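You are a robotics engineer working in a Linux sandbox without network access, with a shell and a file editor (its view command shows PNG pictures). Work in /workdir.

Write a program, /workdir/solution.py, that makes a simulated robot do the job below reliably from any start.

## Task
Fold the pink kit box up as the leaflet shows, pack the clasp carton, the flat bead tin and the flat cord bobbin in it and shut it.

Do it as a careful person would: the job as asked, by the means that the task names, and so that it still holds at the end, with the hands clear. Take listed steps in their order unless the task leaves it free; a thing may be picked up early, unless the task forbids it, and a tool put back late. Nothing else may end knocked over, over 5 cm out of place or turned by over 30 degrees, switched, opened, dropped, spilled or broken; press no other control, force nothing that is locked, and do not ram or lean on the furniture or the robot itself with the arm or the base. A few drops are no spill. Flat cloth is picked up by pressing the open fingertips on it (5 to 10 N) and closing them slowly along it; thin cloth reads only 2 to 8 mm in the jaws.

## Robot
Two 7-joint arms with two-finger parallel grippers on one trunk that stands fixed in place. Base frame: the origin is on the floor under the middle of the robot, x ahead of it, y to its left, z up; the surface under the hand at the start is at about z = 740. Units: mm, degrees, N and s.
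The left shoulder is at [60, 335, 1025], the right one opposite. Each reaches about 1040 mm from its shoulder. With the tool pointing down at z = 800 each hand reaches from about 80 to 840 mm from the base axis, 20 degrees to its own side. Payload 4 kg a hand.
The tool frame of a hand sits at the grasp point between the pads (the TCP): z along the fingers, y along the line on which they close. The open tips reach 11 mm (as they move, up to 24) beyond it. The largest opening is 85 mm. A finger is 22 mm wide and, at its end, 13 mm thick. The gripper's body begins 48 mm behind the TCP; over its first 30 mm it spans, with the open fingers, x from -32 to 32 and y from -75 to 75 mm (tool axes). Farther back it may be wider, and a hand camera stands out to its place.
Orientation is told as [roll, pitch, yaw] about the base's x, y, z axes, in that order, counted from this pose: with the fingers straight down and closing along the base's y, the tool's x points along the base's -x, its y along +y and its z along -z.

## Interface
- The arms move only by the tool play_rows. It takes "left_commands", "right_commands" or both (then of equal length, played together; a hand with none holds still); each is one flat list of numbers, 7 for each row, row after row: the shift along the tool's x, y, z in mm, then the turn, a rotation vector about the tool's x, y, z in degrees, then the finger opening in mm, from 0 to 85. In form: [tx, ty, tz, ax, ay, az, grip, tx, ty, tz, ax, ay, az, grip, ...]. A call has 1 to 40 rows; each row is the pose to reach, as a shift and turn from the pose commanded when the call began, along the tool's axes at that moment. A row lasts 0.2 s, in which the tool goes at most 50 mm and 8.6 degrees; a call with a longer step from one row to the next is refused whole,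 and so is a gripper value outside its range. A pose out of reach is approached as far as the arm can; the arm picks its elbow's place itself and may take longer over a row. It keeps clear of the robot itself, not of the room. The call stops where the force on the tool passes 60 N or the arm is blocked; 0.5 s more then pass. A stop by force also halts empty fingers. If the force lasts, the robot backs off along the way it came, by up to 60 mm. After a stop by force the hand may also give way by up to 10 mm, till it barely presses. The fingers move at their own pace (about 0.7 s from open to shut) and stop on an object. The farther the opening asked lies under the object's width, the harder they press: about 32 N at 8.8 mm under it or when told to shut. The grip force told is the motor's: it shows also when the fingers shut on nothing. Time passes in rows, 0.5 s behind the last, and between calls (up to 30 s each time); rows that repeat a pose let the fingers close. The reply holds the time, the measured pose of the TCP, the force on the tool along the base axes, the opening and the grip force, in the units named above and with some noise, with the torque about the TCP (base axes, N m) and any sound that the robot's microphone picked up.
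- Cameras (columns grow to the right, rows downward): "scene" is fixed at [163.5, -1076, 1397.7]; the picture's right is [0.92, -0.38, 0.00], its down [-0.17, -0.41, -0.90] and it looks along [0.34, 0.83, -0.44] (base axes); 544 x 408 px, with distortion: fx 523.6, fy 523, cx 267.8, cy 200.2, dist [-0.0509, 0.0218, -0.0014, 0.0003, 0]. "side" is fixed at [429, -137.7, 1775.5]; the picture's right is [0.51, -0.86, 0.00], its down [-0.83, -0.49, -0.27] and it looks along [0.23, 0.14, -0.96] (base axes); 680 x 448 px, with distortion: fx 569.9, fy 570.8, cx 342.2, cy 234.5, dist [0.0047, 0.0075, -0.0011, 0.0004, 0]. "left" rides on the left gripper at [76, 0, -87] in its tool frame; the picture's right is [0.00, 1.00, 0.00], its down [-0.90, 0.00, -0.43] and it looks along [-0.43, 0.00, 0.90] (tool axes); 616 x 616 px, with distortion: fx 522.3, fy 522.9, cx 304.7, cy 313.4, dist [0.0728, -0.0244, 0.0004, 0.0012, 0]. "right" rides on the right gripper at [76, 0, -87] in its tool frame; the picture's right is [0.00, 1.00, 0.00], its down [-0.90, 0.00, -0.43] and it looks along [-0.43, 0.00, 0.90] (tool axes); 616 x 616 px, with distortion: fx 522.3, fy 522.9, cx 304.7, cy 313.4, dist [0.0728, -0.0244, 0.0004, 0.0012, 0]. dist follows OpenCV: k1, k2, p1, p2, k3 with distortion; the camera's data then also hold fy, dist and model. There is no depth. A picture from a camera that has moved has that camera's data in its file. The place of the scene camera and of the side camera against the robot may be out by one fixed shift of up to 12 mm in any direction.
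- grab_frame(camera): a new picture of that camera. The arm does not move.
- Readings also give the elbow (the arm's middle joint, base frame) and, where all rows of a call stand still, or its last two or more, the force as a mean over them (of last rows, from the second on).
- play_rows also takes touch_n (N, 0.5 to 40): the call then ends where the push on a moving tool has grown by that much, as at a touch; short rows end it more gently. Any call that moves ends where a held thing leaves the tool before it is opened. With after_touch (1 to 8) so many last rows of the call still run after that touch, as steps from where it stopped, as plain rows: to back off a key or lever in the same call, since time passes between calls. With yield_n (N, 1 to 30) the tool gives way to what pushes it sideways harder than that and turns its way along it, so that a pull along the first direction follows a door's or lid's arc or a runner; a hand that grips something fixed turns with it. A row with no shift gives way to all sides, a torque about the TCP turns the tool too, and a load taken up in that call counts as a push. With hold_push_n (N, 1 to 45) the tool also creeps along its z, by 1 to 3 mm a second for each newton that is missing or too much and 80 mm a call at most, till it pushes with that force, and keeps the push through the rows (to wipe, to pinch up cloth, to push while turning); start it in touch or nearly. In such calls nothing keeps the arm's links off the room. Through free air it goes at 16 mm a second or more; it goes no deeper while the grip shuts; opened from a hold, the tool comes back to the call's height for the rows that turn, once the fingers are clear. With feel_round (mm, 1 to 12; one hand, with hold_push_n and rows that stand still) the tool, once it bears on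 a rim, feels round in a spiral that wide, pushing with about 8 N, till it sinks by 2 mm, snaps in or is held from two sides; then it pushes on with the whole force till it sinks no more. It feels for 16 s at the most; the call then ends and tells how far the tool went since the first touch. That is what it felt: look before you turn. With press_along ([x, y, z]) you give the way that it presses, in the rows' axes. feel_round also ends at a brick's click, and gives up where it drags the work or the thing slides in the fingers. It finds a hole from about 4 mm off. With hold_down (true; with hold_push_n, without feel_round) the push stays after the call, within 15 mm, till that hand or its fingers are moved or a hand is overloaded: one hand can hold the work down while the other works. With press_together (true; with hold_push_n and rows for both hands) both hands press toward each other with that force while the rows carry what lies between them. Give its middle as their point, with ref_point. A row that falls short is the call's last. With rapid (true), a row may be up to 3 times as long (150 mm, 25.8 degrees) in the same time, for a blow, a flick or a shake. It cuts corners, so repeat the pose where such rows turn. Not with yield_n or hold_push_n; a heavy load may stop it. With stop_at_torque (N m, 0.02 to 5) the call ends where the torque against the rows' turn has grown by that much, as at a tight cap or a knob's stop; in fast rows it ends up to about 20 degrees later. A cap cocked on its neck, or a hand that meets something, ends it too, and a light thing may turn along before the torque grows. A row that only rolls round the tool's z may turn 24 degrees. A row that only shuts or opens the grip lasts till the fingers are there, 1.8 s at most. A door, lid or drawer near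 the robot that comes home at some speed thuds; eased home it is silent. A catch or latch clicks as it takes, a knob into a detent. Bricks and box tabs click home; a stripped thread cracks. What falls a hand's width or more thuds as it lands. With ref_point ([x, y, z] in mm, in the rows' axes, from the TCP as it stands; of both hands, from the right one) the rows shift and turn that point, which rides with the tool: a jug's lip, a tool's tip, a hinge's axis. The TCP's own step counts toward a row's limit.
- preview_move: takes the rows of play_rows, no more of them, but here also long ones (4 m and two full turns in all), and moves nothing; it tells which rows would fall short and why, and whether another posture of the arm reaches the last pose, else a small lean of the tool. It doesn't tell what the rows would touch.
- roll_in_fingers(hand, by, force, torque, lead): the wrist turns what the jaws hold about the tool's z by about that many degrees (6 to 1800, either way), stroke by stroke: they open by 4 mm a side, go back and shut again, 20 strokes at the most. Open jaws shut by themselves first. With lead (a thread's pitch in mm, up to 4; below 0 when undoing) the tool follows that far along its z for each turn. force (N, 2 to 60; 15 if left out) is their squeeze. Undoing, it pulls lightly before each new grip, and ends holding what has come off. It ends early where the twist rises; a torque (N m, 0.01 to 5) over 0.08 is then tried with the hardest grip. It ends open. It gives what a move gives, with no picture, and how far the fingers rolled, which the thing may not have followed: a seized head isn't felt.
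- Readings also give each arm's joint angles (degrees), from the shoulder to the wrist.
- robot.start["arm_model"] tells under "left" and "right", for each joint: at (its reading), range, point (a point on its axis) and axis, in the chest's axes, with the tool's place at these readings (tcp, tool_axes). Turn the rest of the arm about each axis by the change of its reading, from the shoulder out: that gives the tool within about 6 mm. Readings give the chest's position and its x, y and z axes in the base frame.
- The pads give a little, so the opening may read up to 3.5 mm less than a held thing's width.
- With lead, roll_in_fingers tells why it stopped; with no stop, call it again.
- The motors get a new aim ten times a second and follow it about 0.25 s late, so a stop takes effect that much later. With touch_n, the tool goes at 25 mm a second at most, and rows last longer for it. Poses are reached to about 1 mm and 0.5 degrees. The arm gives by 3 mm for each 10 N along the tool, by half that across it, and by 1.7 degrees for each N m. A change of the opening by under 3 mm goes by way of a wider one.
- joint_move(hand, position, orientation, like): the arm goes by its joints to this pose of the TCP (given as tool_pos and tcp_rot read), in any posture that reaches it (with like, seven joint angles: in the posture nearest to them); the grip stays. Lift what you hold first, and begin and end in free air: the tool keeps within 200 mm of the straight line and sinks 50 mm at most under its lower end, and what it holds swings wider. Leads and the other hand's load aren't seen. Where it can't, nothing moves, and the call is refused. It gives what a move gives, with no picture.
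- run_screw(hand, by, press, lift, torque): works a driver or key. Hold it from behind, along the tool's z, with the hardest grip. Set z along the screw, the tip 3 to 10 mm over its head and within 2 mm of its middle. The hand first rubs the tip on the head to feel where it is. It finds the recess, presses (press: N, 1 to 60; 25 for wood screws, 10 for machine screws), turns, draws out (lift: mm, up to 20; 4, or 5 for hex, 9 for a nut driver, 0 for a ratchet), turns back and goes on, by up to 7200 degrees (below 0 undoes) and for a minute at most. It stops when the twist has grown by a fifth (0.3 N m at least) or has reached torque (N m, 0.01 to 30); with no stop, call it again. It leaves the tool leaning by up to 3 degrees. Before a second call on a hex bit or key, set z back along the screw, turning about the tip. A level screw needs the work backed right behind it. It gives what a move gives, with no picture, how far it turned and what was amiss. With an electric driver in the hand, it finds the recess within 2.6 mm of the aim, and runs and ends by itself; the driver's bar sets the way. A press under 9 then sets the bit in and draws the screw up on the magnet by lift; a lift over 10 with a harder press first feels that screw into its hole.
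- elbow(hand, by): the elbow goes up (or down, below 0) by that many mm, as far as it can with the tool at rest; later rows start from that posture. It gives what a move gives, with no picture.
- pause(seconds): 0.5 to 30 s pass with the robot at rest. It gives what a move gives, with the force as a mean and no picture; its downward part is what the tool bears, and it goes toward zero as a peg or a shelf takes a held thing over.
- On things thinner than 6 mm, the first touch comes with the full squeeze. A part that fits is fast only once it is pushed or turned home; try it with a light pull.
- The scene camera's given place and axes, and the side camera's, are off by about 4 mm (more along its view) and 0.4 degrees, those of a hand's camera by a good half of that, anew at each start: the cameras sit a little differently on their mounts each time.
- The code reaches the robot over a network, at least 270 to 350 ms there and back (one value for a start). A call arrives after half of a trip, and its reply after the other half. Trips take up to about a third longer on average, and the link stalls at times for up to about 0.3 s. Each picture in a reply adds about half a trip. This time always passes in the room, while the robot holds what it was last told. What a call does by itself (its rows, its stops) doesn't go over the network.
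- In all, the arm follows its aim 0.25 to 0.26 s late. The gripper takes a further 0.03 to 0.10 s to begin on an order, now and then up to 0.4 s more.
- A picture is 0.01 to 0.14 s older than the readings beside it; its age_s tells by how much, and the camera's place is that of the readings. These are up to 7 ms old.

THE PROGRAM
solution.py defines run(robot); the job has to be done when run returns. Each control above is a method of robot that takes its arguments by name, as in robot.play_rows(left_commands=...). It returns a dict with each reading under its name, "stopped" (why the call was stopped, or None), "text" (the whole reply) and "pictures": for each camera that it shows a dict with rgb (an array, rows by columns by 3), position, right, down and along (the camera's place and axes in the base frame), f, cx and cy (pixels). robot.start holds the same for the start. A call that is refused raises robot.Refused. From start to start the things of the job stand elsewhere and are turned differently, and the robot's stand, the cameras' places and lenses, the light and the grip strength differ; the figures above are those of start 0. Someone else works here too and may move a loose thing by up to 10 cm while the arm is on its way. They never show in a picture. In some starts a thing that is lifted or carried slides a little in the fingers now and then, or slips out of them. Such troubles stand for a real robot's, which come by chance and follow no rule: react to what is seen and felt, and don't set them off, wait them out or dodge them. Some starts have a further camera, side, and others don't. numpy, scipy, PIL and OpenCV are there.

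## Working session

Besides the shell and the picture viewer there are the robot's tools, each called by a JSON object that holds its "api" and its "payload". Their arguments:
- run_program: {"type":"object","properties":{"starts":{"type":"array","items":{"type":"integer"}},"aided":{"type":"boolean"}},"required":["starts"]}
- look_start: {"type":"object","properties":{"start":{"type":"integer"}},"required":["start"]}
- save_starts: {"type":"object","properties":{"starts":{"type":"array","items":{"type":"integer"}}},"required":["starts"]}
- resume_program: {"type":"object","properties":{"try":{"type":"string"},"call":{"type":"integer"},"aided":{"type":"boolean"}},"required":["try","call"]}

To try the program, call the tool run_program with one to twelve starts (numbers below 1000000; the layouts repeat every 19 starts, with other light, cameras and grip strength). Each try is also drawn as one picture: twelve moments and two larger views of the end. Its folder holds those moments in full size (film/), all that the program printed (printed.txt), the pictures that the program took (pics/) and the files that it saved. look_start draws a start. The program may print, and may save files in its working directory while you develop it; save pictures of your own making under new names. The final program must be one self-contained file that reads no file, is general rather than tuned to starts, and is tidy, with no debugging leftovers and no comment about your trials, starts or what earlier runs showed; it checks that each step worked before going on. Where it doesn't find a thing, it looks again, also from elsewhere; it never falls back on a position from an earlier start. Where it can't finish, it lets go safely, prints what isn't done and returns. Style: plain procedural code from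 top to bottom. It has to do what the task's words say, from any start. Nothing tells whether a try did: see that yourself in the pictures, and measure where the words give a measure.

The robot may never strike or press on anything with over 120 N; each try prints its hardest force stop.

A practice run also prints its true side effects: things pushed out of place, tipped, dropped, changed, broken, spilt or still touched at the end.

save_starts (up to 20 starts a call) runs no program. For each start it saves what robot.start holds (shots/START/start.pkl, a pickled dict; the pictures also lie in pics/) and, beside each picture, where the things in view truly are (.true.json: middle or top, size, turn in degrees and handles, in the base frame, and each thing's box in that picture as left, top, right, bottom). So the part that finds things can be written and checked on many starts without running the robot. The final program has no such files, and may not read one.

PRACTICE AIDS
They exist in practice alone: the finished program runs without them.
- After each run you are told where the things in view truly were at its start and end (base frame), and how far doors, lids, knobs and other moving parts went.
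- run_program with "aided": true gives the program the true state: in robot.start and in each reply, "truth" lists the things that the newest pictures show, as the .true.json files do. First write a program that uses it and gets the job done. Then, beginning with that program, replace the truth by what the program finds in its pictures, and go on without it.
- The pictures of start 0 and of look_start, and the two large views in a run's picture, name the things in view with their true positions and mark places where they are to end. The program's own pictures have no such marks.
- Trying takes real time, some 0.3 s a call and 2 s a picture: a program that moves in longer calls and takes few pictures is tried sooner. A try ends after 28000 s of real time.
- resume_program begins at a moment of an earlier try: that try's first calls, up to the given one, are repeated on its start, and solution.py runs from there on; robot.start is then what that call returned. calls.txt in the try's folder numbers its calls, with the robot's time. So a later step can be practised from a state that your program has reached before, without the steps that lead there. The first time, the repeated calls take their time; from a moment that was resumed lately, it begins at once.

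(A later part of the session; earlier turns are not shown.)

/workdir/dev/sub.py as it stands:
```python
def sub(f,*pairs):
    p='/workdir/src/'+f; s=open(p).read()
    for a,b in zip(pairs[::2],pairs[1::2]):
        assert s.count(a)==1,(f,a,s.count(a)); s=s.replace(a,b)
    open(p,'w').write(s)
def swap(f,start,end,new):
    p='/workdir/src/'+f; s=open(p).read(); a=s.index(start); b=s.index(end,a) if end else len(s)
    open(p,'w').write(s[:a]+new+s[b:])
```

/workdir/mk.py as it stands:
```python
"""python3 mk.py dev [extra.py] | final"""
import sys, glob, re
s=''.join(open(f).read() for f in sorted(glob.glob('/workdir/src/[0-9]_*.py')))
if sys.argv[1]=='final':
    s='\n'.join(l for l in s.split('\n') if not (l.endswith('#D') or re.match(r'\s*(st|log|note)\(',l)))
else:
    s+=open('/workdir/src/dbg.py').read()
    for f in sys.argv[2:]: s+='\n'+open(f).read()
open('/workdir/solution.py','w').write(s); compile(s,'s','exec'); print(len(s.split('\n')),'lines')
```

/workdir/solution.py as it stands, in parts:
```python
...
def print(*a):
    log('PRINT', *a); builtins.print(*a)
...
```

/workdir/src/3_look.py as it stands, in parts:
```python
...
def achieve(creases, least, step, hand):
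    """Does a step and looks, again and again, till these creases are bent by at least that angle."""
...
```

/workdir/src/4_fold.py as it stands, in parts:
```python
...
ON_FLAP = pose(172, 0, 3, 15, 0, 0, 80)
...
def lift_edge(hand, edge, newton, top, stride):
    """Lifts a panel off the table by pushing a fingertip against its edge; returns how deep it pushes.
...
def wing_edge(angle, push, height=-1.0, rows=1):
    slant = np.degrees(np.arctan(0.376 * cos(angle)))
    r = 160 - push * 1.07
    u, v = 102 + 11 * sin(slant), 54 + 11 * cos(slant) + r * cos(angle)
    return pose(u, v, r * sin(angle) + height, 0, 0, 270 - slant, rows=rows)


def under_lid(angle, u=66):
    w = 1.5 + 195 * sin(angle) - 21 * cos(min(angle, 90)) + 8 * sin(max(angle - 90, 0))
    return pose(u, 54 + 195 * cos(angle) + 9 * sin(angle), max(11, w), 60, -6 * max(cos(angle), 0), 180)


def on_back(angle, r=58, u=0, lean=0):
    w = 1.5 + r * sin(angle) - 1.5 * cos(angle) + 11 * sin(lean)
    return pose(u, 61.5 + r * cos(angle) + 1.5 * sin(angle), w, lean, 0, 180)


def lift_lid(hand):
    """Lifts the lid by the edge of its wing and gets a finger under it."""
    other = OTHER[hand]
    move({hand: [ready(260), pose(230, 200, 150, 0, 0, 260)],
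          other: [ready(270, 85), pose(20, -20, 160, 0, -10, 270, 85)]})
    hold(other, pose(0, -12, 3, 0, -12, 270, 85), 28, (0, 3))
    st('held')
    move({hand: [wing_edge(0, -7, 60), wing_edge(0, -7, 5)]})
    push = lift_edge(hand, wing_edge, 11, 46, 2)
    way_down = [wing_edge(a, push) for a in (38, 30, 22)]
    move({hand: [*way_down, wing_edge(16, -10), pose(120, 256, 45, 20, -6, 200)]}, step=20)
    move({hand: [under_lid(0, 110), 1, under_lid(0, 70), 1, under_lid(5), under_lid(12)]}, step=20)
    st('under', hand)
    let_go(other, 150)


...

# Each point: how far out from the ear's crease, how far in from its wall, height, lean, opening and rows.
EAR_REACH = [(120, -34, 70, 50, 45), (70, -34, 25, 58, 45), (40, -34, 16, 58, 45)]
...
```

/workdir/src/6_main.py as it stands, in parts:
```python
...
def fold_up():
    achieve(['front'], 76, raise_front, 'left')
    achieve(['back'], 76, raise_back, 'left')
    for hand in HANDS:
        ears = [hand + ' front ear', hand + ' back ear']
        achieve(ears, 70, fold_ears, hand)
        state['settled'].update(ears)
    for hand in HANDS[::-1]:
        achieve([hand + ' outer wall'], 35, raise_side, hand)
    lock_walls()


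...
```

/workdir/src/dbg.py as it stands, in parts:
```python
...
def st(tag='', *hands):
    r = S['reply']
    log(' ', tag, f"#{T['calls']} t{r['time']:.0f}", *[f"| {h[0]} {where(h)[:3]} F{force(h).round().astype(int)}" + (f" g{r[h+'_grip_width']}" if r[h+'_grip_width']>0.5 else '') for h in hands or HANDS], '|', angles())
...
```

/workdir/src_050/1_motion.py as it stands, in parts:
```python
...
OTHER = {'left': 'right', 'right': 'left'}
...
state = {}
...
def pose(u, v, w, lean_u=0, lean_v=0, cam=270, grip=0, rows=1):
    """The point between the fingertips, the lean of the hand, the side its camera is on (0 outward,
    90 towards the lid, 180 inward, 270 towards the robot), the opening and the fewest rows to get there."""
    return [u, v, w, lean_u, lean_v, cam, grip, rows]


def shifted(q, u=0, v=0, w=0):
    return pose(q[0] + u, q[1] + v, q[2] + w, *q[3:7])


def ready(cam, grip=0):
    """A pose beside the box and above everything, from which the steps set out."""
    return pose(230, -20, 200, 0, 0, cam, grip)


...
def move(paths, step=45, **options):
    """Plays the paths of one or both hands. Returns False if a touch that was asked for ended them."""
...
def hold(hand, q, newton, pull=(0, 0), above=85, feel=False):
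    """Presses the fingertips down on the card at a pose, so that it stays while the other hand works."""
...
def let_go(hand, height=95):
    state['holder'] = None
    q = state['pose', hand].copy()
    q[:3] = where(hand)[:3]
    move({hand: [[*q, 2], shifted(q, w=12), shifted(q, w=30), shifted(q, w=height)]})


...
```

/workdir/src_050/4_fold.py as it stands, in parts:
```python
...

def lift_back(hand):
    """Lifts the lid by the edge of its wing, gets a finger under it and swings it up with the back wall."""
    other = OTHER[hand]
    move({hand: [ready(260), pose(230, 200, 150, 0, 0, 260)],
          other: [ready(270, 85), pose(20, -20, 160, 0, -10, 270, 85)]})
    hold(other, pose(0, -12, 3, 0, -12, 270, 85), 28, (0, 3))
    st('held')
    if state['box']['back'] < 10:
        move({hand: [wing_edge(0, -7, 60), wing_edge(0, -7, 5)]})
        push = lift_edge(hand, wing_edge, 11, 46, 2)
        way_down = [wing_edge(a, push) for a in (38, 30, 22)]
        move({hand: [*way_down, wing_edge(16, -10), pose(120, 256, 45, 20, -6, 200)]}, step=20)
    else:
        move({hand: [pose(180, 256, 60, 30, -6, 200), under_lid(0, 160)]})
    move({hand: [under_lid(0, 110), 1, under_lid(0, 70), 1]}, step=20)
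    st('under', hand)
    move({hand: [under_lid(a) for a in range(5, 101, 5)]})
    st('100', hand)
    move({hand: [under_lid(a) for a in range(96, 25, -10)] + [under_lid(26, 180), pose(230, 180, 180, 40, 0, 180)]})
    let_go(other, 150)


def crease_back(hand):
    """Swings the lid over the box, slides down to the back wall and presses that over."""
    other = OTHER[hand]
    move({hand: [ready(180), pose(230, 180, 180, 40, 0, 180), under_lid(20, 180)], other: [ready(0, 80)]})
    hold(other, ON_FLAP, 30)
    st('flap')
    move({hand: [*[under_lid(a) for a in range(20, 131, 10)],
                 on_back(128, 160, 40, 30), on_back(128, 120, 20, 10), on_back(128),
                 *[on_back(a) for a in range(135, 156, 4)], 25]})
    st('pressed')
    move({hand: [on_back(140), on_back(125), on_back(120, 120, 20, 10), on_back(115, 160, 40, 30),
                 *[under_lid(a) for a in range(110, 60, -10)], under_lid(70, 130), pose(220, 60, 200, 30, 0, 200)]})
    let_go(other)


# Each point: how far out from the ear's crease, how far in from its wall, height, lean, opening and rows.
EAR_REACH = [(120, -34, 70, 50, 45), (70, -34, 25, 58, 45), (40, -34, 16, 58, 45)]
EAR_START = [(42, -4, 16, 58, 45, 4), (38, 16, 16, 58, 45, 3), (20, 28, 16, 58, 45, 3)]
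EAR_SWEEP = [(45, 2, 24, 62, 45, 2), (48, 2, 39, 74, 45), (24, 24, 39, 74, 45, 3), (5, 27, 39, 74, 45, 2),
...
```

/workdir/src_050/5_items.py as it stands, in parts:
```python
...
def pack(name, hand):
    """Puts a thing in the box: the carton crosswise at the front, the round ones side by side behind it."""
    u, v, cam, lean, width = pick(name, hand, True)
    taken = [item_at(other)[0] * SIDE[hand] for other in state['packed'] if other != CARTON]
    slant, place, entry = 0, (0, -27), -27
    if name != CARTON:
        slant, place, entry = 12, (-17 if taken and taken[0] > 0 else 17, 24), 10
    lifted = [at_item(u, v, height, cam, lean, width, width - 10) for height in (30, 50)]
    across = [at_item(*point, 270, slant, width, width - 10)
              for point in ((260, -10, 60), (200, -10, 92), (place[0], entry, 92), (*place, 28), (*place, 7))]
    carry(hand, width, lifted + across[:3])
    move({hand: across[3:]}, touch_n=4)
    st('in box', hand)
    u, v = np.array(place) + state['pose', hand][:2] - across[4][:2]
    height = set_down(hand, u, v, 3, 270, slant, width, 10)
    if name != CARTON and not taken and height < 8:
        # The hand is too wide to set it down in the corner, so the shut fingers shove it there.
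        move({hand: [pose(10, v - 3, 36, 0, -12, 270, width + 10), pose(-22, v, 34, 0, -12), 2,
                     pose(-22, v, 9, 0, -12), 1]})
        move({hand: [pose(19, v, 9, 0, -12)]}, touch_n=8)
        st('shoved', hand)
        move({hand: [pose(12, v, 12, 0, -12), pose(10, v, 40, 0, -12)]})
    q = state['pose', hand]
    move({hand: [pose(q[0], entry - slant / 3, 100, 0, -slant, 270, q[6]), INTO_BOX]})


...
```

```bash
cd /workdir && grep "^ITEM bobbin" runs/051_start79/log.txt | tail -1; python3 - <<'EOF'
exec(open('dev/sub.py').read())
swap('4_fold.py','def lift_lid(hand):','# Each point: how far out','''def lift_back(hand):
    """Lifts the lid by the edge of its wing, gets a finger under it and swings it up with the back wall."""
    other = OTHER[hand]
    move({hand: [ready(260), pose(230, 200, 150, 0, 0, 260)],
          other: [ready(270, 85), pose(20, -20, 160, 0, -10, 270, 85)]})
    hold(other, pose(0, -12, 3, 0, -12, 270, 85), 28, (0, 3))
    st('held')
    move({hand: [wing_edge(0, -7, 60), wing_edge(0, -7, 5)]})
    push = lift_edge(hand, wing_edge, 11, 46, 2)
    way_down = [wing_edge(a, push) for a in (38, 30, 22)]
    move({hand: [*way_down, wing_edge(16, -10), pose(120, 256, 45, 20, -6, 200)]}, step=20)
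    move({hand: [under_lid(0, 110), 1, under_lid(0, 70), 1]}, step=20)
    st('under', hand)
    move({hand: [under_lid(a) for a in range(5, 101, 5)]})
    st('100', hand)
    move({hand: [under_lid(a) for a in range(96, 25, -10)] + [under_lid(26, 180), pose(230, 180, 180, 40, 0, 180)]})
    let_go(other, 150)


def crease_back(hand):
    """Swings the lid over the box, slides down to the back wall and presses that over."""
    other = OTHER[hand]
    move({hand: [ready(180), pose(230, 180, 180, 40, 0, 180)], other: [ready(0, 80)]})
    # Pressing on the flap also brings the base down, if the weight of the lid has tipped it up.
    hold(other, ON_FLAP, 30, above=110)
    start = 20 if state['box']['back'] > 34 else 0
    move({hand: [shifted(under_lid(start, 180), w=40), under_lid(start, 160)]})
    move({hand: [under_lid(start, 110), 1, under_lid(start, 70), 1]}, step=20)
    st('flap')
    move({hand: [under_lid(a) for a in range(start + 5, 131, 5)]})
    st('130', hand)
    move({hand: [on_back(128, 160, 40, 30), on_back(128, 120, 20, 10), on_back(128),
                 *[on_back(a) for a in range(135, 156, 4)], 25]})
    st('pressed')
    move({hand: [on_back(140), on_back(125), on_back(120, 120, 20, 10), on_back(115, 160, 40, 30),
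                 *[under_lid(a) for a in range(110, 60, -10)], under_lid(70, 130), pose(220, 60, 200, 30, 0, 200)]})
    let_go(other)


''')
sub('6_main.py',"""    achieve(['back'], 76, raise_back, 'left')
""","""    achieve(['back'], 10, lift_back, 'left')
    achieve(['back'], 76, crease_back, 'left')
""")
sub('5_items.py',"not taken and height < 8:","not taken and height < 13:")
EOF
for s in 63 74 76 77 78 79 80 81 83 84; do echo "$s $(grep -E '^  130|^LOOK back' runs/051_start$s/log.txt | sed -E 's/.*\| (bw=[0-9]+( lid=-?[0-9]+)?).*/\1/; s/.*(b=[0-9]+\/[0-9]+).*/\1;/' | tr '\n' ' ')"; done
```

```text
ITEM bobbin #317 s0.82 [-17.  24.  87.] true [-19.  25. 172.] z 11 tilt 0
63 b=10/11; bw=22 b=23/24;   130 #136 t350 | l [ 67.2 -65.7 157. ] F[1 1 0] | lid=10 rlw=-7 box [1 2 3] 3 t1 b=84/84; 
74 bw=9 b=9/10; bw=11 b=12/12; bw=28 b=27/28;   130 #207 t546 | l [ 67.7 -64.8 155.7] F[ 1  1 -1] | lid=8 rlw=-10 tf=1 box [1 4 2] 3 t1 b=84/84; 
76 bw=22 b=23/24;   130 #133 t343 | l [ 68. -66. 156.] F[2 2 1] | lid=13 rlw=-10 row=2 box [1 3 5] 2 t2 b=83/84; 
77 b=10/10; bw=15 b=16/17;   130 #154 t405 | l [ 68.1 -64.5 156.2] F[ 2  2 -1] | lid=18 rbe=-2 rlw=-26 row=2 tf=1 box [ 1  0 11] 0 t4 b=87/86; 
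78 bw=21 b=22/23;   130 #132 t337 | l [ 67.  -64.2 156.4] F[2 1 1] | lid=8 rbe=-2 rlw=-21 row=2 box [1 0 9] 1 t3 b=84/84; 
79 bw=21 b=23/23;   130 #120 t322 | l [ 66.5 -64.6 157.2] F[1 1 0] | lid=10 rbe=-2 rlw=-13 row=2 box [0 4 7] 2 t3 b=84/84; 
80 bw=16 b=19/20;   130 #133 t338 | l [ 67.7 -64.8 155.6] F[2 2 0] | lid=12 rbe=-2 rlw=-20 row=2 box [0 3 9] 1 t4 b=84/84; 
81 bw=21 b=22/23;   130 #138 t342 | l [ 68.  -65.4 154.8] F[0 1 0] | lid=17 rlw=-10 row=2 tf=1 box [1 0 7] 1 t3 b=85/85; 
83 bw=18 b=19/20;   130 #149 t377 | l [ 67.2 -65.2 156. ] F[2 1 0] | lid=10 rbe=-2 rlw=-23 row=2 box [ 0  1 12] 0 t5 b=87/87; 
84 bw=26 b=26/27;   130 #158 t382 | l [ 66.3 -63.7 154.6] F[2 2 0] | lid=8 rlw=-11 box [0 3 3] 3 t1 b=84/84; 
```

```bash
cd /workdir; python3 mk.py dev && python3 dev/mock2.py 3 | tail -1; python3 mk.py final && python3 dev/mock2.py 3 | tail -2; cp solution.py dev/final_1.py; grep -nE "#D|\bst\(|\blog\(|note\(|open\(|compare|truth|trial|run 0|start [0-9]" solution.py; awk 'length>120' solution.py | wc -l; python3 -m pyflakes solution.py 2>&1 | head; grep -n "^ *#" solution.py | grep -v -- ----- | cut -c1-140
```

```text
1558 lines
3 ok 341 calls 86 pics 1042 s 24daca4f
1420 lines
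Done: the box is folded, packed and shut.
3 ok 341 calls 86 pics 1042 s 38c3e12d
327:    red, blue, light = np.log(rgb[..., 0] / rgb[..., 1]), np.log(rgb[..., 2] / rgb[..., 1]), np.log(rgb.mean(2))
0
python3.13: No module named pyflakes
26:# What is known of the robot and the work; begin() lists the entries.
162:            # The gripper makes a detour over changes of under 3 mm.
203:        # After a stop the robot counts from where the hands are, so a holding hand has to press anew.
397:# A box is a dict of its x, y and yaw and of the angle by which each panel is bent at its crease.
398:# For the base that is the angle by which the weight of the lid has tipped it off the table.
674:            # The cameras swing round, so the hands keep well apart.
693:        # The pose that the robot counts from is known only by adding up moves: pull it towards the readings.
771:# The card springs back, so each crease is bent well beyond the angle at which it is to stay.
861:    # Pressing on the flap also brings the base down, if the weight of the lid has tipped it up.
874:# Each point: how far out from the ear's crease, how far in from its wall, height, lean, opening and rows.
901:# From here on a hand over the box leans towards the robot, so that its wrist passes the standing lid.
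990:        # A wall that is not locked would hook a rising finger, so the hands go back the way they came.
1189:        # The hand is too wide to set it down in the corner, so the shut fingers shove it there.
1222:# Areas in the frame of the box, each as half its width and its ends along v.
1282:    # The card creeps under the fingertips, so they turn further than it has to.
1309:            # Seen from three sides, the flat blank also tells how the cameras sit on their mounts.
1350:    # The blank juts out over the table's edge or lies well behind it, or the finger that lifts it would catch there.
1362:        # A click may go unheard, so a wall that has been rolled twice and stays upright counts as locked.
```

```bash
cd /workdir && python3 - <<'EOF'
import ast,builtins,collections
src=open('solution.py').read(); t=ast.parse(src)
loads=collections.Counter(n.id for n in ast.walk(t) if isinstance(n,ast.Name) and isinstance(n.ctx,ast.Load))
top=set()
for n in t.body:
    if isinstance(n,(ast.FunctionDef,ast.ClassDef)): top.add(n.name)
    elif isinstance(n,ast.Assign): top|={x.id for tg in n.targets for x in ast.walk(tg) if isinstance(x,ast.Name)}
    elif isinstance(n,(ast.Import,ast.ImportFrom)): top|={a.asname or a.name for a in n.names}
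print('unused top',[n for n in top if not loads[n]])
for f in t.body:
    if isinstance(f,ast.FunctionDef):
        st={n.id for n in ast.walk(f) if isinstance(n,ast.Name) and isinstance(n.ctx,ast.Store)}|{a.arg for n in ast.walk(f) if isinstance(n,ast.arguments) for a in n.args+[x for x in (n.vararg,n.kwarg) if x]}|{n.name for n in ast.walk(f) if isinstance(n,ast.ExceptHandler) and n.name}
        ld={n.id for n in ast.walk(f) if isinstance(n,ast.Name) and isinstance(n.ctx,ast.Load)}
        if st-ld-{'_'}: print(f.name,'unused',st-ld)
        if ld-st-top-set(dir(builtins)): print(f.name,'undefined',ld-st-top-set(dir(builtins)))
        if st&top: print(f.name,'shadows',st&top)
EOF
```

```text
unused top ['run']
```

{"api": "run_program", "payload": {"starts": [101,102,103,104,105,106,107,108,109,110]}}

```text
start 101: the program ran to its end; ended at 1210 s after 447 calls; force stops 0; side effects: none; picture: runs/052_start101/film.png
truly, at the start (base frame, mm): pink kit box middle [466.0, -117.0, 741.0], turned -72.0 degrees; clasp carton middle [642.0, -368.0, 748.0], turned -39.0 degrees; pink kit box inside top [470.0, -115.0, 743.0], turned -72.0 degrees; flat bead tin middle [664.0, -226.0, 748.0], turned -46.0 degrees; flat cord bobbin middle [674.0, 368.0, 748.0], turned 26.0 degrees; pink kit box right wall top middle [517.0, -274.0, 741.0], turned to 0.0 degrees (shut 90.0, open 0.0); pink kit box right outer wall middle [505.0, -238.0, 741.0], turned to -0.0 degrees (shut 90.0, open 0.0); pink kit box right front ear middle [418.0, -252.0, 741.0], turned to -0.0 degrees (shut 90.0, open 0.0); pink kit box left inner wall middle [404.0, 77.0, 741.0], turned to 0.0 degrees (shut 90.0, open 0.0); pink kit box right inner wall middle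 [528.0, -310.0, 741.0], turned to 0.0 degrees (shut 90.0, open 0.0); pink kit box left wall top middle [415.0, 41.0, 741.0], turned to 0.0 degrees (shut 90.0, open 0.0); pink kit box left outer wall middle [427.0, 5.0, 741.0], turned to -0.0 degrees (shut 90.0, open 0.0); pink kit box left back ear middle [514.0, 19.0, 741.0], turned to 0.0 degrees (shut 90.0, open 0.0); pink kit box right back ear middle [584.0, -198.0, 741.0], turned to 0.0 degrees (shut 90.0, open 0.0); pink kit box front wall middle [382.0, -144.0, 741.0], turned to 0.0 degrees (shut 90.0, open 0.0); pink kit box left lid wing middle [600.0, 39.0, 741.0], turned to 0.0 degrees (shut 90.0, open 0.0)
truly, at the end (base frame, mm): pink kit box middle [461.0, 18.0, 741.0], turned -93.0 degrees; clasp carton middle [434.0, 21.0, 751.0], turned 87.0 degrees; pink kit box inside top [465.0, 18.0, 743.0], turned -93.0 degrees; flat bead tin middle [483.0, -37.0, 751.0], turned -45.0 degrees; flat cord bobbin middle [485.0, 34.0, 751.0], turned 24.0 degrees; pink kit box right wall top middle [456.0, -72.0, 811.0], turned to 89.7 degrees (shut 90.0, open 0.0); pink kit box left wall top middle [466.0, 108.0, 811.0], turned to 86.8 degrees (shut 90.0, open 0.0); pink kit box right outer wall middle [456.0, -75.0, 776.0], turned to 89.6 degrees (shut 90.0, open 0.0); pink kit box right lid wing middle [459.0, -64.0, 783.0], turned to 90.4 degrees (shut 90.0, open 0.0); pink kit box left outer wall middle [466.0, 112.0, 776.0], turned to 89.6 degrees (shut 90.0, open 0.0); pink kit box right front ear middle [426.0, -70.0, 775.0], turned to 89.5 degrees (shut 90.0, open 0.0); pink kit box left lid wing middle [468.0, 100.0, 783.0], turned to 91.0 degrees (shut 90.0, open 0.0); pink kit box right inner wall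 middle [456.0, -68.0, 777.0], turned to 89.7 degrees (shut 90.0, open 0.0); pink kit box left front ear middle [436.0, 110.0, 775.0], turned to 89.5 degrees (shut 90.0, open 0.0); pink kit box left inner wall middle [466.0, 105.0, 777.0], turned to 92.6 degrees (shut 90.0, open 0.0); pink kit box right back ear middle [486.0, -73.0, 774.0], turned to 89.5 degrees (shut 90.0, open 0.0)
truly, parts that move: pink kit box right wall top turns from 90 (shut) to 0 (open) degrees: 0 at the start, -1.1 to 92.4 on the way, 89.7 at the end; pink kit box right outer wall turns from 90 (shut) to 0 (open) degrees: -0 at the start, -1 to 90.8 on the way, 89.6 at the end; pink kit box right front ear turns from 90 (shut) to 0 (open) degrees: -0 at the start, -27.9 to 161.8 on the way, 89.5 at the end; pink kit box left inner wall turns from 90 (shut) to 0 (open) degrees: 0 at the start, -0.1 to 110.1 on the way, 92.6 at the end; pink kit box right inner wall turns from 90 (shut) to 0 (open) degrees: 0 at the start, 0 to 109.7 on the way, 89.7 at the end; pink kit box left wall top turns from 90 (shut) to 0 (open) degrees: 0 at the start, -1.1 to 92 on the way, 86.8 at the end; pink kit box left outer wall turns from 90 (shut) to 0 (open) degrees: -0 at the start, -1.1 to 90.7 on the way, 89.6 at the end; pink kit box left back ear turns from 90 (shut) to 0 (open) degrees: 0 at the start, -23.9 to 160.8 on the way, 89.5 at the end
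Done: the box is folded, packed and shut.

start 102: the program ran to its end; ended at 1240 s after 463 calls; force stops 0; side effects: none; picture: runs/052_start102/film.png
truly, at the start (base frame, mm): pink kit box middle [588.0, 13.0, 741.0], turned -121.0 degrees; clasp carton middle [737.0, -338.0, 748.0], turned 85.0 degrees; pink kit box inside top [592.0, 11.0, 743.0], turned -121.0 degrees; flat bead tin middle [610.0, -256.0, 748.0], turned -35.0 degrees; flat cord bobbin middle [802.0, 137.0, 748.0], turned -24.0 degrees; pink kit box right inner wall middle [484.0, -161.0, 741.0], turned to 0.0 degrees (shut 90.0, open 0.0); pink kit box right back ear middle [604.0, -130.0, 741.0], turned to 0.0 degrees (shut 90.0, open 0.0); pink kit box right wall top middle [503.0, -129.0, 741.0], turned to 0.0 degrees (shut 90.0, open 0.0); pink kit box right lid wing middle [683.0, -170.0, 741.0], turned to 0.0 degrees (shut 90.0, open 0.0); pink kit box right outer wall middle [522.0, -97.0, 741.0], turned to -0.0 degrees (shut 90.0, open 0.0); pink kit box front wall middle [513.0, 58.0, 741.0], turned to 0.0 degrees (shut 90.0, open 0.0); pink kit box left front ear middle [572.0, 155.0, 741.0], turned to -0.0 degrees (shut 90.0, open 0.0); pink kit box right front ear middle [455.0, -40.0, 741.0], turned to -0.0 degrees (shut 90.0, open 0.0); pink kit box back wall middle [664.0, -33.0, 741.0], turned to -0.0 degrees (shut 90.0, open 0.0); pink kit box lid middle [739.0, -78.0, 741.0], turned to -0.0 degrees (shut 90.0, open 0.0); pink kit box tuck flap middle [810.0, -120.0, 741.0], turned to -0.0 degrees (shut 90.0, open 0.0)
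truly, at the end (base frame, mm): pink kit box middle [519.0, 22.0, 741.0], turned -92.0 degrees; clasp carton middle [493.0, 23.0, 751.0], turned 88.0 degrees; pink kit box inside top [523.0, 22.0, 743.0], turned -92.0 degrees; flat bead tin middle [540.0, -33.0, 751.0], turned -40.0 degrees; flat cord bobbin middle [543.0, 38.0, 751.0], turned -22.0 degrees; pink kit box right wall top middle [515.0, -68.0, 811.0], turned to 86.0 degrees (shut 90.0, open 0.0); pink kit box left wall top middle [522.0, 112.0, 811.0], turned to 85.3 degrees (shut 90.0, open 0.0); pink kit box right outer wall middle [515.0, -71.0, 776.0], turned to 89.6 degrees (shut 90.0, open 0.0); pink kit box left outer wall middle [523.0, 116.0, 776.0], turned to 89.6 degrees (shut 90.0, open 0.0); pink kit box right lid wing middle [518.0, -59.0, 783.0], turned to 91.2 degrees (shut 90.0, open 0.0); pink kit box left lid wing middle [524.0, 104.0, 783.0], turned to 90.8 degrees (shut 90.0, open 0.0); pink kit box right front ear middle [485.0, -67.0, 775.0], turned to 89.7 degrees (shut 90.0, open 0.0); pink kit box left front ear middle [492.0, 113.0, 775.0], turned to 89.5 degrees (shut 90.0, open 0.0); pink kit box right inner wall middle [516.0, -64.0, 777.0], turned to 93.4 degrees (shut 90.0, open 0.0); pink kit box left inner wall middle [522.0, 109.0, 777.0], turned to 94.0 degrees (shut 90.0, open 0.0); pink kit box right back ear middle [545.0, -69.0, 774.0], turned to 89.5 degrees (shut 90.0, open 0.0)
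truly, parts that move: pink kit box right inner wall turns from 90 (shut) to 0 (open) degrees: 0 at the start, 0 to 109.7 on the way, 93.4 at the end; pink kit box right back ear turns from 90 (shut) to 0 (open) degrees: 0 at the start, -25.7 to 160.3 on the way, 89.5 at the end; pink kit box right wall top turns from 90 (shut) to 0 (open) degrees: 0 at the start, -1.1 to 89.5 on the way, 86 at the end; pink kit box right lid wing turns from 90 (shut) to 0 (open) degrees: 0 at the start, -0.3 to 166.4 on the way, 91.2 at the end; pink kit box right outer wall turns from 90 (shut) to 0 (open) degrees: -0 at the start, -1 to 91.2 on the way, 89.6 at the end; pink kit box front wall turns from 90 (shut) to 0 (open) degrees: 0 at the start, -1.8 to 146.8 on the way, 89.4 at the end; pink kit box left front ear turns from 90 (shut) to 0 (open) degrees: -0 at the start, -27.9 to 161.1 on the way, 89.5 at the end; pink kit box right front ear turns from 90 (shut) to 0 (open) degrees: -0 at the start, -27.9 to 162.4 on the way, 89.7 at the end
Done: the box is folded, packed and shut.

start 103: the program ran to its end; ended at 1292 s after 460 calls; force stops 0; side effects: none; picture: runs/052_start103/film.png
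truly, at the start (base frame, mm): pink kit box middle [535.0, -21.0, 741.0], turned -72.0 degrees; clasp carton middle [824.0, -261.0, 748.0], turned -53.0 degrees; pink kit box inside top [539.0, -20.0, 743.0], turned -72.0 degrees; flat bead tin middle [572.0, -312.0, 748.0], turned 43.0 degrees; flat cord bobbin middle [659.0, 308.0, 748.0], turned -132.0 degrees; pink kit box right inner wall middle [598.0, -214.0, 741.0], turned to 0.0 degrees (shut 90.0, open 0.0); pink kit box right wall top middle [586.0, -179.0, 741.0], turned to 0.0 degrees (shut 90.0, open 0.0); pink kit box right front ear middle [487.0, -156.0, 741.0], turned to -0.0 degrees (shut 90.0, open 0.0); pink kit box left wall top middle [484.0, 137.0, 741.0], turned to 0.0 degrees (shut 90.0, open 0.0); pink kit box left inner wall middle [473.0, 172.0, 741.0], turned to 0.0 degrees (shut 90.0, open 0.0); pink kit box right outer wall middle [574.0, -143.0, 741.0], turned to -0.0 degrees (shut 90.0, open 0.0); pink kit box left outer wall middle [496.0, 101.0, 741.0], turned to -0.0 degrees (shut 90.0, open 0.0); pink kit box left front ear middle [417.0, 61.0, 741.0], turned to -0.0 degrees (shut 90.0, open 0.0); pink kit box left back ear middle [583.0, 114.0, 741.0], turned to 0.0 degrees (shut 90.0, open 0.0); pink kit box right back ear middle [653.0, -103.0, 741.0], turned to 0.0 degrees (shut 90.0, open 0.0); pink kit box front wall middle [451.0, -48.0, 741.0], turned to 0.0 degrees (shut 90.0, open 0.0)
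truly, at the end (base frame, mm): pink kit box middle [457.0, 17.0, 741.0], turned -90.0 degrees; clasp carton middle [426.0, 17.0, 751.0], turned 90.0 degrees; pink kit box inside top [461.0, 17.0, 743.0], turned -90.0 degrees; flat bead tin middle [480.0, -39.0, 751.0], turned 38.0 degrees; flat cord bobbin middle [481.0, 34.0, 751.0], turned -134.0 degrees; pink kit box right wall top middle [457.0, -73.0, 811.0], turned to 87.6 degrees (shut 90.0, open 0.0); pink kit box left wall top middle [456.0, 107.0, 811.0], turned to 85.3 degrees (shut 90.0, open 0.0); pink kit box right outer wall middle [457.0, -77.0, 776.0], turned to 89.6 degrees (shut 90.0, open 0.0); pink kit box right lid wing middle [459.0, -65.0, 783.0], turned to 89.9 degrees (shut 90.0, open 0.0); pink kit box right front ear middle [427.0, -73.0, 775.0], turned to 89.7 degrees (shut 90.0, open 0.0); pink kit box right inner wall middle [457.0, -70.0, 777.0], turned to 91.8 degrees (shut 90.0, open 0.0); pink kit box left outer wall middle [456.0, 110.0, 776.0], turned to 89.6 degrees (shut 90.0, open 0.0); pink kit box left lid wing middle [458.0, 99.0, 783.0], turned to 90.5 degrees (shut 90.0, open 0.0); pink kit box left front ear middle [426.0, 107.0, 775.0], turned to 89.5 degrees (shut 90.0, open 0.0); pink kit box left inner wall middle [456.0, 103.0, 777.0], turned to 94.1 degrees (shut 90.0, open 0.0); pink kit box right back ear middle [487.0, -73.0, 774.0], turned to 90.0 degrees (shut 90.0, open 0.0)
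truly, parts that move: pink kit box right inner wall turns from 90 (shut) to 0 (open) degrees: 0 at the start, 0 to 109.7 on the way, 91.8 at the end; pink kit box right wall top turns from 90 (shut) to 0 (open) degrees: 0 at the start, -1.1 to 90.3 on the way, 87.6 at the end; pink kit box right front ear turns from 90 (shut) to 0 (open) degrees: -0 at the start, -33.1 to 160.7 on the way, 89.7 at the end; pink kit box left wall top turns from 90 (shut) to 0 (open) degrees: 0 at the start, -1.1 to 88.7 on the way, 85.3 at the end; pink kit box left inner wall turns from 90 (shut) to 0 (open) degrees: 0 at the start, -0.2 to 110 on the way, 94.1 at the end; pink kit box right outer wall turns from 90 (shut) to 0 (open) degrees: -0 at the start, -0.9 to 91.3 on the way, 89.6 at the end; pink kit box left outer wall turns from 90 (shut) to 0 (open) degrees: -0 at the start, -1 to 91.2 on the way, 89.6 at the end; pink kit box left front ear turns from 90 (shut) to 0 (open) degrees: -0 at the start, -33.1 to 161.8 on the way, 89.5 at the end
Done: the box is folded, packed and shut.

start 104: the program ran to its end; ended at 1275 s after 476 calls; force stops 0; side effects: none; picture: runs/052_start104/film.png
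truly, at the start (base frame, mm): pink kit box middle [585.0, 52.0, 741.0], turned -110.0 degrees; clasp carton middle [801.0, -266.0, 748.0], turned 17.0 degrees; pink kit box inside top [589.0, 50.0, 743.0], turned -110.0 degrees; flat bead tin middle [632.0, -271.0, 748.0], turned -167.0 degrees; flat cord bobbin middle [802.0, 279.0, 748.0], turned -94.0 degrees; pink kit box right inner wall middle [516.0, -139.0, 741.0], turned to 0.0 degrees (shut 90.0, open 0.0); pink kit box right wall top middle [529.0, -104.0, 741.0], turned to 0.0 degrees (shut 90.0, open 0.0); pink kit box left front ear middle [543.0, 188.0, 741.0], turned to -0.0 degrees (shut 90.0, open 0.0); pink kit box right outer wall middle [542.0, -69.0, 741.0], turned to -0.0 degrees (shut 90.0, open 0.0); pink kit box right back ear middle [628.0, -85.0, 741.0], turned to 0.0 degrees (shut 90.0, open 0.0); pink kit box front wall middle [503.0, 82.0, 741.0], turned to 0.0 degrees (shut 90.0, open 0.0); pink kit box left outer wall middle [629.0, 172.0, 741.0], turned to -0.0 degrees (shut 90.0, open 0.0); pink kit box left wall top middle [642.0, 207.0, 741.0], turned to 0.0 degrees (shut 90.0, open 0.0); pink kit box right front ear middle [465.0, -26.0, 741.0], turned to -0.0 degrees (shut 90.0, open 0.0); pink kit box left inner wall middle [655.0, 242.0, 741.0], turned to 0.0 degrees (shut 90.0, open 0.0); pink kit box right lid wing middle [713.0, -109.0, 741.0], turned to 0.0 degrees (shut 90.0, open 0.0)
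truly, at the end (base frame, mm): pink kit box middle [522.0, 22.0, 741.0], turned -91.0 degrees; clasp carton middle [493.0, 23.0, 751.0], turned -92.0 degrees; pink kit box inside top [526.0, 22.0, 743.0], turned -91.0 degrees; flat bead tin middle [546.0, -34.0, 751.0], turned -166.0 degrees; flat cord bobbin middle [547.0, 38.0, 751.0], turned -83.0 degrees; pink kit box right wall top middle [520.0, -68.0, 811.0], turned to 84.6 degrees (shut 90.0, open 0.0); pink kit box left wall top middle [523.0, 112.0, 811.0], turned to 82.8 degrees (shut 90.0, open 0.0); pink kit box right outer wall middle [520.0, -72.0, 776.0], turned to 89.6 degrees (shut 90.0, open 0.0); pink kit box right lid wing middle [526.0, -60.0, 783.0], turned to 90.4 degrees (shut 90.0, open 0.0); pink kit box left outer wall middle [523.0, 115.0, 776.0], turned to 89.6 degrees (shut 90.0, open 0.0); pink kit box right inner wall middle [520.0, -65.0, 777.0], turned to 94.8 degrees (shut 90.0, open 0.0); pink kit box right front ear middle [491.0, -68.0, 774.0], turned to 89.6 degrees (shut 90.0, open 0.0); pink kit box left lid wing middle [528.0, 103.0, 783.0], turned to 92.2 degrees (shut 90.0, open 0.0); pink kit box left inner wall middle [523.0, 108.0, 777.0], turned to 96.6 degrees (shut 90.0, open 0.0); pink kit box left front ear middle [494.0, 112.0, 774.0], turned to 89.5 degrees (shut 90.0, open 0.0); pink kit box left back ear middle [554.0, 111.0, 775.0], turned to 89.5 degrees (shut 90.0, open 0.0)
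truly, parts that move: pink kit box right inner wall turns from 90 (shut) to 0 (open) degrees: 0 at the start, 0 to 110.2 on the way, 94.8 at the end; pink kit box right wall top turns from 90 (shut) to 0 (open) degrees: 0 at the start, -1 to 90 on the way, 84.6 at the end; pink kit box left front ear turns from 90 (shut) to 0 (open) degrees: -0 at the start, -27.9 to 161.3 on the way, 89.5 at the end; pink kit box right outer wall turns from 90 (shut) to 0 (open) degrees: -0 at the start, -1 to 91.4 on the way, 89.6 at the end; pink kit box right back ear turns from 90 (shut) to 0 (open) degrees: 0 at the start, -25.5 to 164.2 on the way, 89.8 at the end; pink kit box front wall turns from 90 (shut) to 0 (open) degrees: 0 at the start, -1.1 to 147.2 on the way, 91.1 at the end; pink kit box left outer wall turns from 90 (shut) to 0 (open) degrees: -0 at the start, -1.1 to 91.3 on the way, 89.6 at the end; pink kit box left wall top turns from 90 (shut) to 0 (open) degrees: 0 at the start, -1.1 to 89.8 on the way, 82.8 at the end
Done: the box is folded, packed and shut.

start 105: the program ran to its end; ended at 1238 s after 451 calls; force stops 0; side effects: none; picture: runs/052_start105/film.png
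truly, at the start (base frame, mm): pink kit box middle [467.0, -32.0, 741.0], turned -80.0 degrees; clasp carton middle [636.0, -222.0, 748.0], turned 5.0 degrees; pink kit box inside top [471.0, -32.0, 743.0], turned -80.0 degrees; flat bead tin middle [599.0, -291.0, 748.0], turned 12.0 degrees; flat cord bobbin middle [584.0, 289.0, 748.0], turned -66.0 degrees; pink kit box right inner wall middle [503.0, -232.0, 741.0], turned to 0.0 degrees (shut 90.0, open 0.0); pink kit box right wall top middle [496.0, -196.0, 741.0], turned to 0.0 degrees (shut 90.0, open 0.0); pink kit box right outer wall middle [489.0, -158.0, 741.0], turned to -0.0 degrees (shut 90.0, open 0.0); pink kit box left back ear middle [532.0, 95.0, 741.0], turned to 0.0 degrees (shut 90.0, open 0.0); pink kit box left wall top middle [437.0, 131.0, 741.0], turned to 0.0 degrees (shut 90.0, open 0.0); pink kit box left inner wall middle [431.0, 167.0, 741.0], turned to 0.0 degrees (shut 90.0, open 0.0); pink kit box left outer wall middle [444.0, 94.0, 741.0], turned to -0.0 degrees (shut 90.0, open 0.0); pink kit box left lid wing middle [620.0, 104.0, 741.0], turned to 0.0 degrees (shut 90.0, open 0.0); pink kit box right back ear middle [573.0, -129.0, 741.0], turned to 0.0 degrees (shut 90.0, open 0.0); pink kit box right front ear middle [401.0, -160.0, 741.0], turned to -0.0 degrees (shut 90.0, open 0.0); pink kit box back wall middle [554.0, -17.0, 741.0], turned to -0.0 degrees (shut 90.0, open 0.0)
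truly, at the end (base frame, mm): pink kit box middle [464.0, 20.0, 741.0], turned -89.0 degrees; clasp carton middle [438.0, 19.0, 751.0], turned 91.0 degrees; pink kit box inside top [468.0, 20.0, 743.0], turned -89.0 degrees; flat bead tin middle [488.0, -33.0, 751.0], turned 9.0 degrees; pink kit box right wall top middle [464.0, -71.0, 811.0], turned to 87.5 degrees (shut 90.0, open 0.0); pink kit box left wall top middle [463.0, 110.0, 811.0], turned to 87.7 degrees (shut 90.0, open 0.0); pink kit box right outer wall middle [464.0, -74.0, 776.0], turned to 89.6 degrees (shut 90.0, open 0.0); pink kit box right lid wing middle [466.0, -62.0, 783.0], turned to 90.8 degrees (shut 90.0, open 0.0); pink kit box left outer wall middle [463.0, 113.0, 776.0], turned to 89.6 degrees (shut 90.0, open 0.0); pink kit box right front ear middle [434.0, -71.0, 775.0], turned to 89.6 degrees (shut 90.0, open 0.0); pink kit box right inner wall middle [464.0, -67.0, 777.0], turned to 91.9 degrees (shut 90.0, open 0.0); pink kit box left lid wing middle [465.0, 101.0, 783.0], turned to 91.1 degrees (shut 90.0, open 0.0); pink kit box left front ear middle [432.0, 109.0, 775.0], turned to 89.5 degrees (shut 90.0, open 0.0); pink kit box left inner wall middle [463.0, 106.0, 777.0], turned to 91.7 degrees (shut 90.0, open 0.0); pink kit box right back ear middle [494.0, -70.0, 774.0], turned to 89.5 degrees (shut 90.0, open 0.0); pink kit box left back ear middle [492.0, 110.0, 774.0], turned to 89.5 degrees (shut 90.0, open 0.0)
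truly, parts that move: pink kit box right inner wall turns from 90 (shut) to 0 (open) degrees: 0 at the start, 0 to 109.6 on the way, 91.9 at the end; pink kit box right wall top turns from 90 (shut) to 0 (open) degrees: 0 at the start, -1.1 to 91.8 on the way, 87.5 at the end; pink kit box right outer wall turns from 90 (shut) to 0 (open) degrees: -0 at the start, -1 to 90.9 on the way, 89.6 at the end; pink kit box left back ear turns from 90 (shut) to 0 (open) degrees: 0 at the start, -24.1 to 161.3 on the way, 89.5 at the end; pink kit box left wall top turns from 90 (shut) to 0 (open) degrees: 0 at the start, -1 to 90.7 on the way, 87.7 at the end; pink kit box left inner wall turns from 90 (shut) to 0 (open) degrees: 0 at the start, -0.1 to 109.4 on the way, 91.7 at the end; pink kit box left outer wall turns from 90 (shut) to 0 (open) degrees: -0 at the start, -1 to 90.8 on the way, 89.6 at the end; pink kit box left lid wing turns from 90 (shut) to 0 (open) degrees: 0 at the start, 0 to 164.6 on the way, 91.1 at the end
Done: the box is folded, packed and shut.

start 106: the program ran to its end; ended at 1377 s after 515 calls; force stops 0; side effects: none; picture: runs/052_start106/film.png
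truly, at the start (base frame, mm): pink kit box middle [526.0, -34.0, 741.0], turned -85.0 degrees; clasp carton middle [757.0, -361.0, 748.0], turned -117.0 degrees; pink kit box inside top [530.0, -34.0, 743.0], turned -85.0 degrees; flat bead tin middle [673.0, -277.0, 748.0], turned -118.0 degrees; flat cord bobbin middle [698.0, 255.0, 748.0], turned -175.0 degrees; pink kit box right inner wall middle [545.0, -236.0, 742.0], turned to -0.0 degrees (shut 90.0, open 0.0); pink kit box right wall top middle [541.0, -199.0, 742.0], turned to -0.0 degrees (shut 90.0, open 0.0); pink kit box left inner wall middle [508.0, 168.0, 741.0], turned to 0.0 degrees (shut 90.0, open 0.0); pink kit box right outer wall middle [538.0, -162.0, 742.0], turned to 0.0 degrees (shut 90.0, open 0.0); pink kit box left wall top middle [512.0, 131.0, 741.0], turned to -0.0 degrees (shut 90.0, open 0.0); pink kit box right front ear middle [450.0, -155.0, 741.0], turned to 0.0 degrees (shut 90.0, open 0.0); pink kit box left outer wall middle [515.0, 93.0, 741.0], turned to -0.0 degrees (shut 90.0, open 0.0); pink kit box left back ear middle [603.0, 87.0, 741.0], turned to 0.0 degrees (shut 90.0, open 0.0); pink kit box left front ear middle [429.0, 72.0, 741.0], turned to -0.0 degrees (shut 90.0, open 0.0); pink kit box right back ear middle [623.0, -140.0, 741.0], turned to 0.0 degrees (shut 90.0, open 0.0); pink kit box left lid wing middle [691.0, 89.0, 741.0], turned to 0.0 degrees (shut 90.0, open 0.0)
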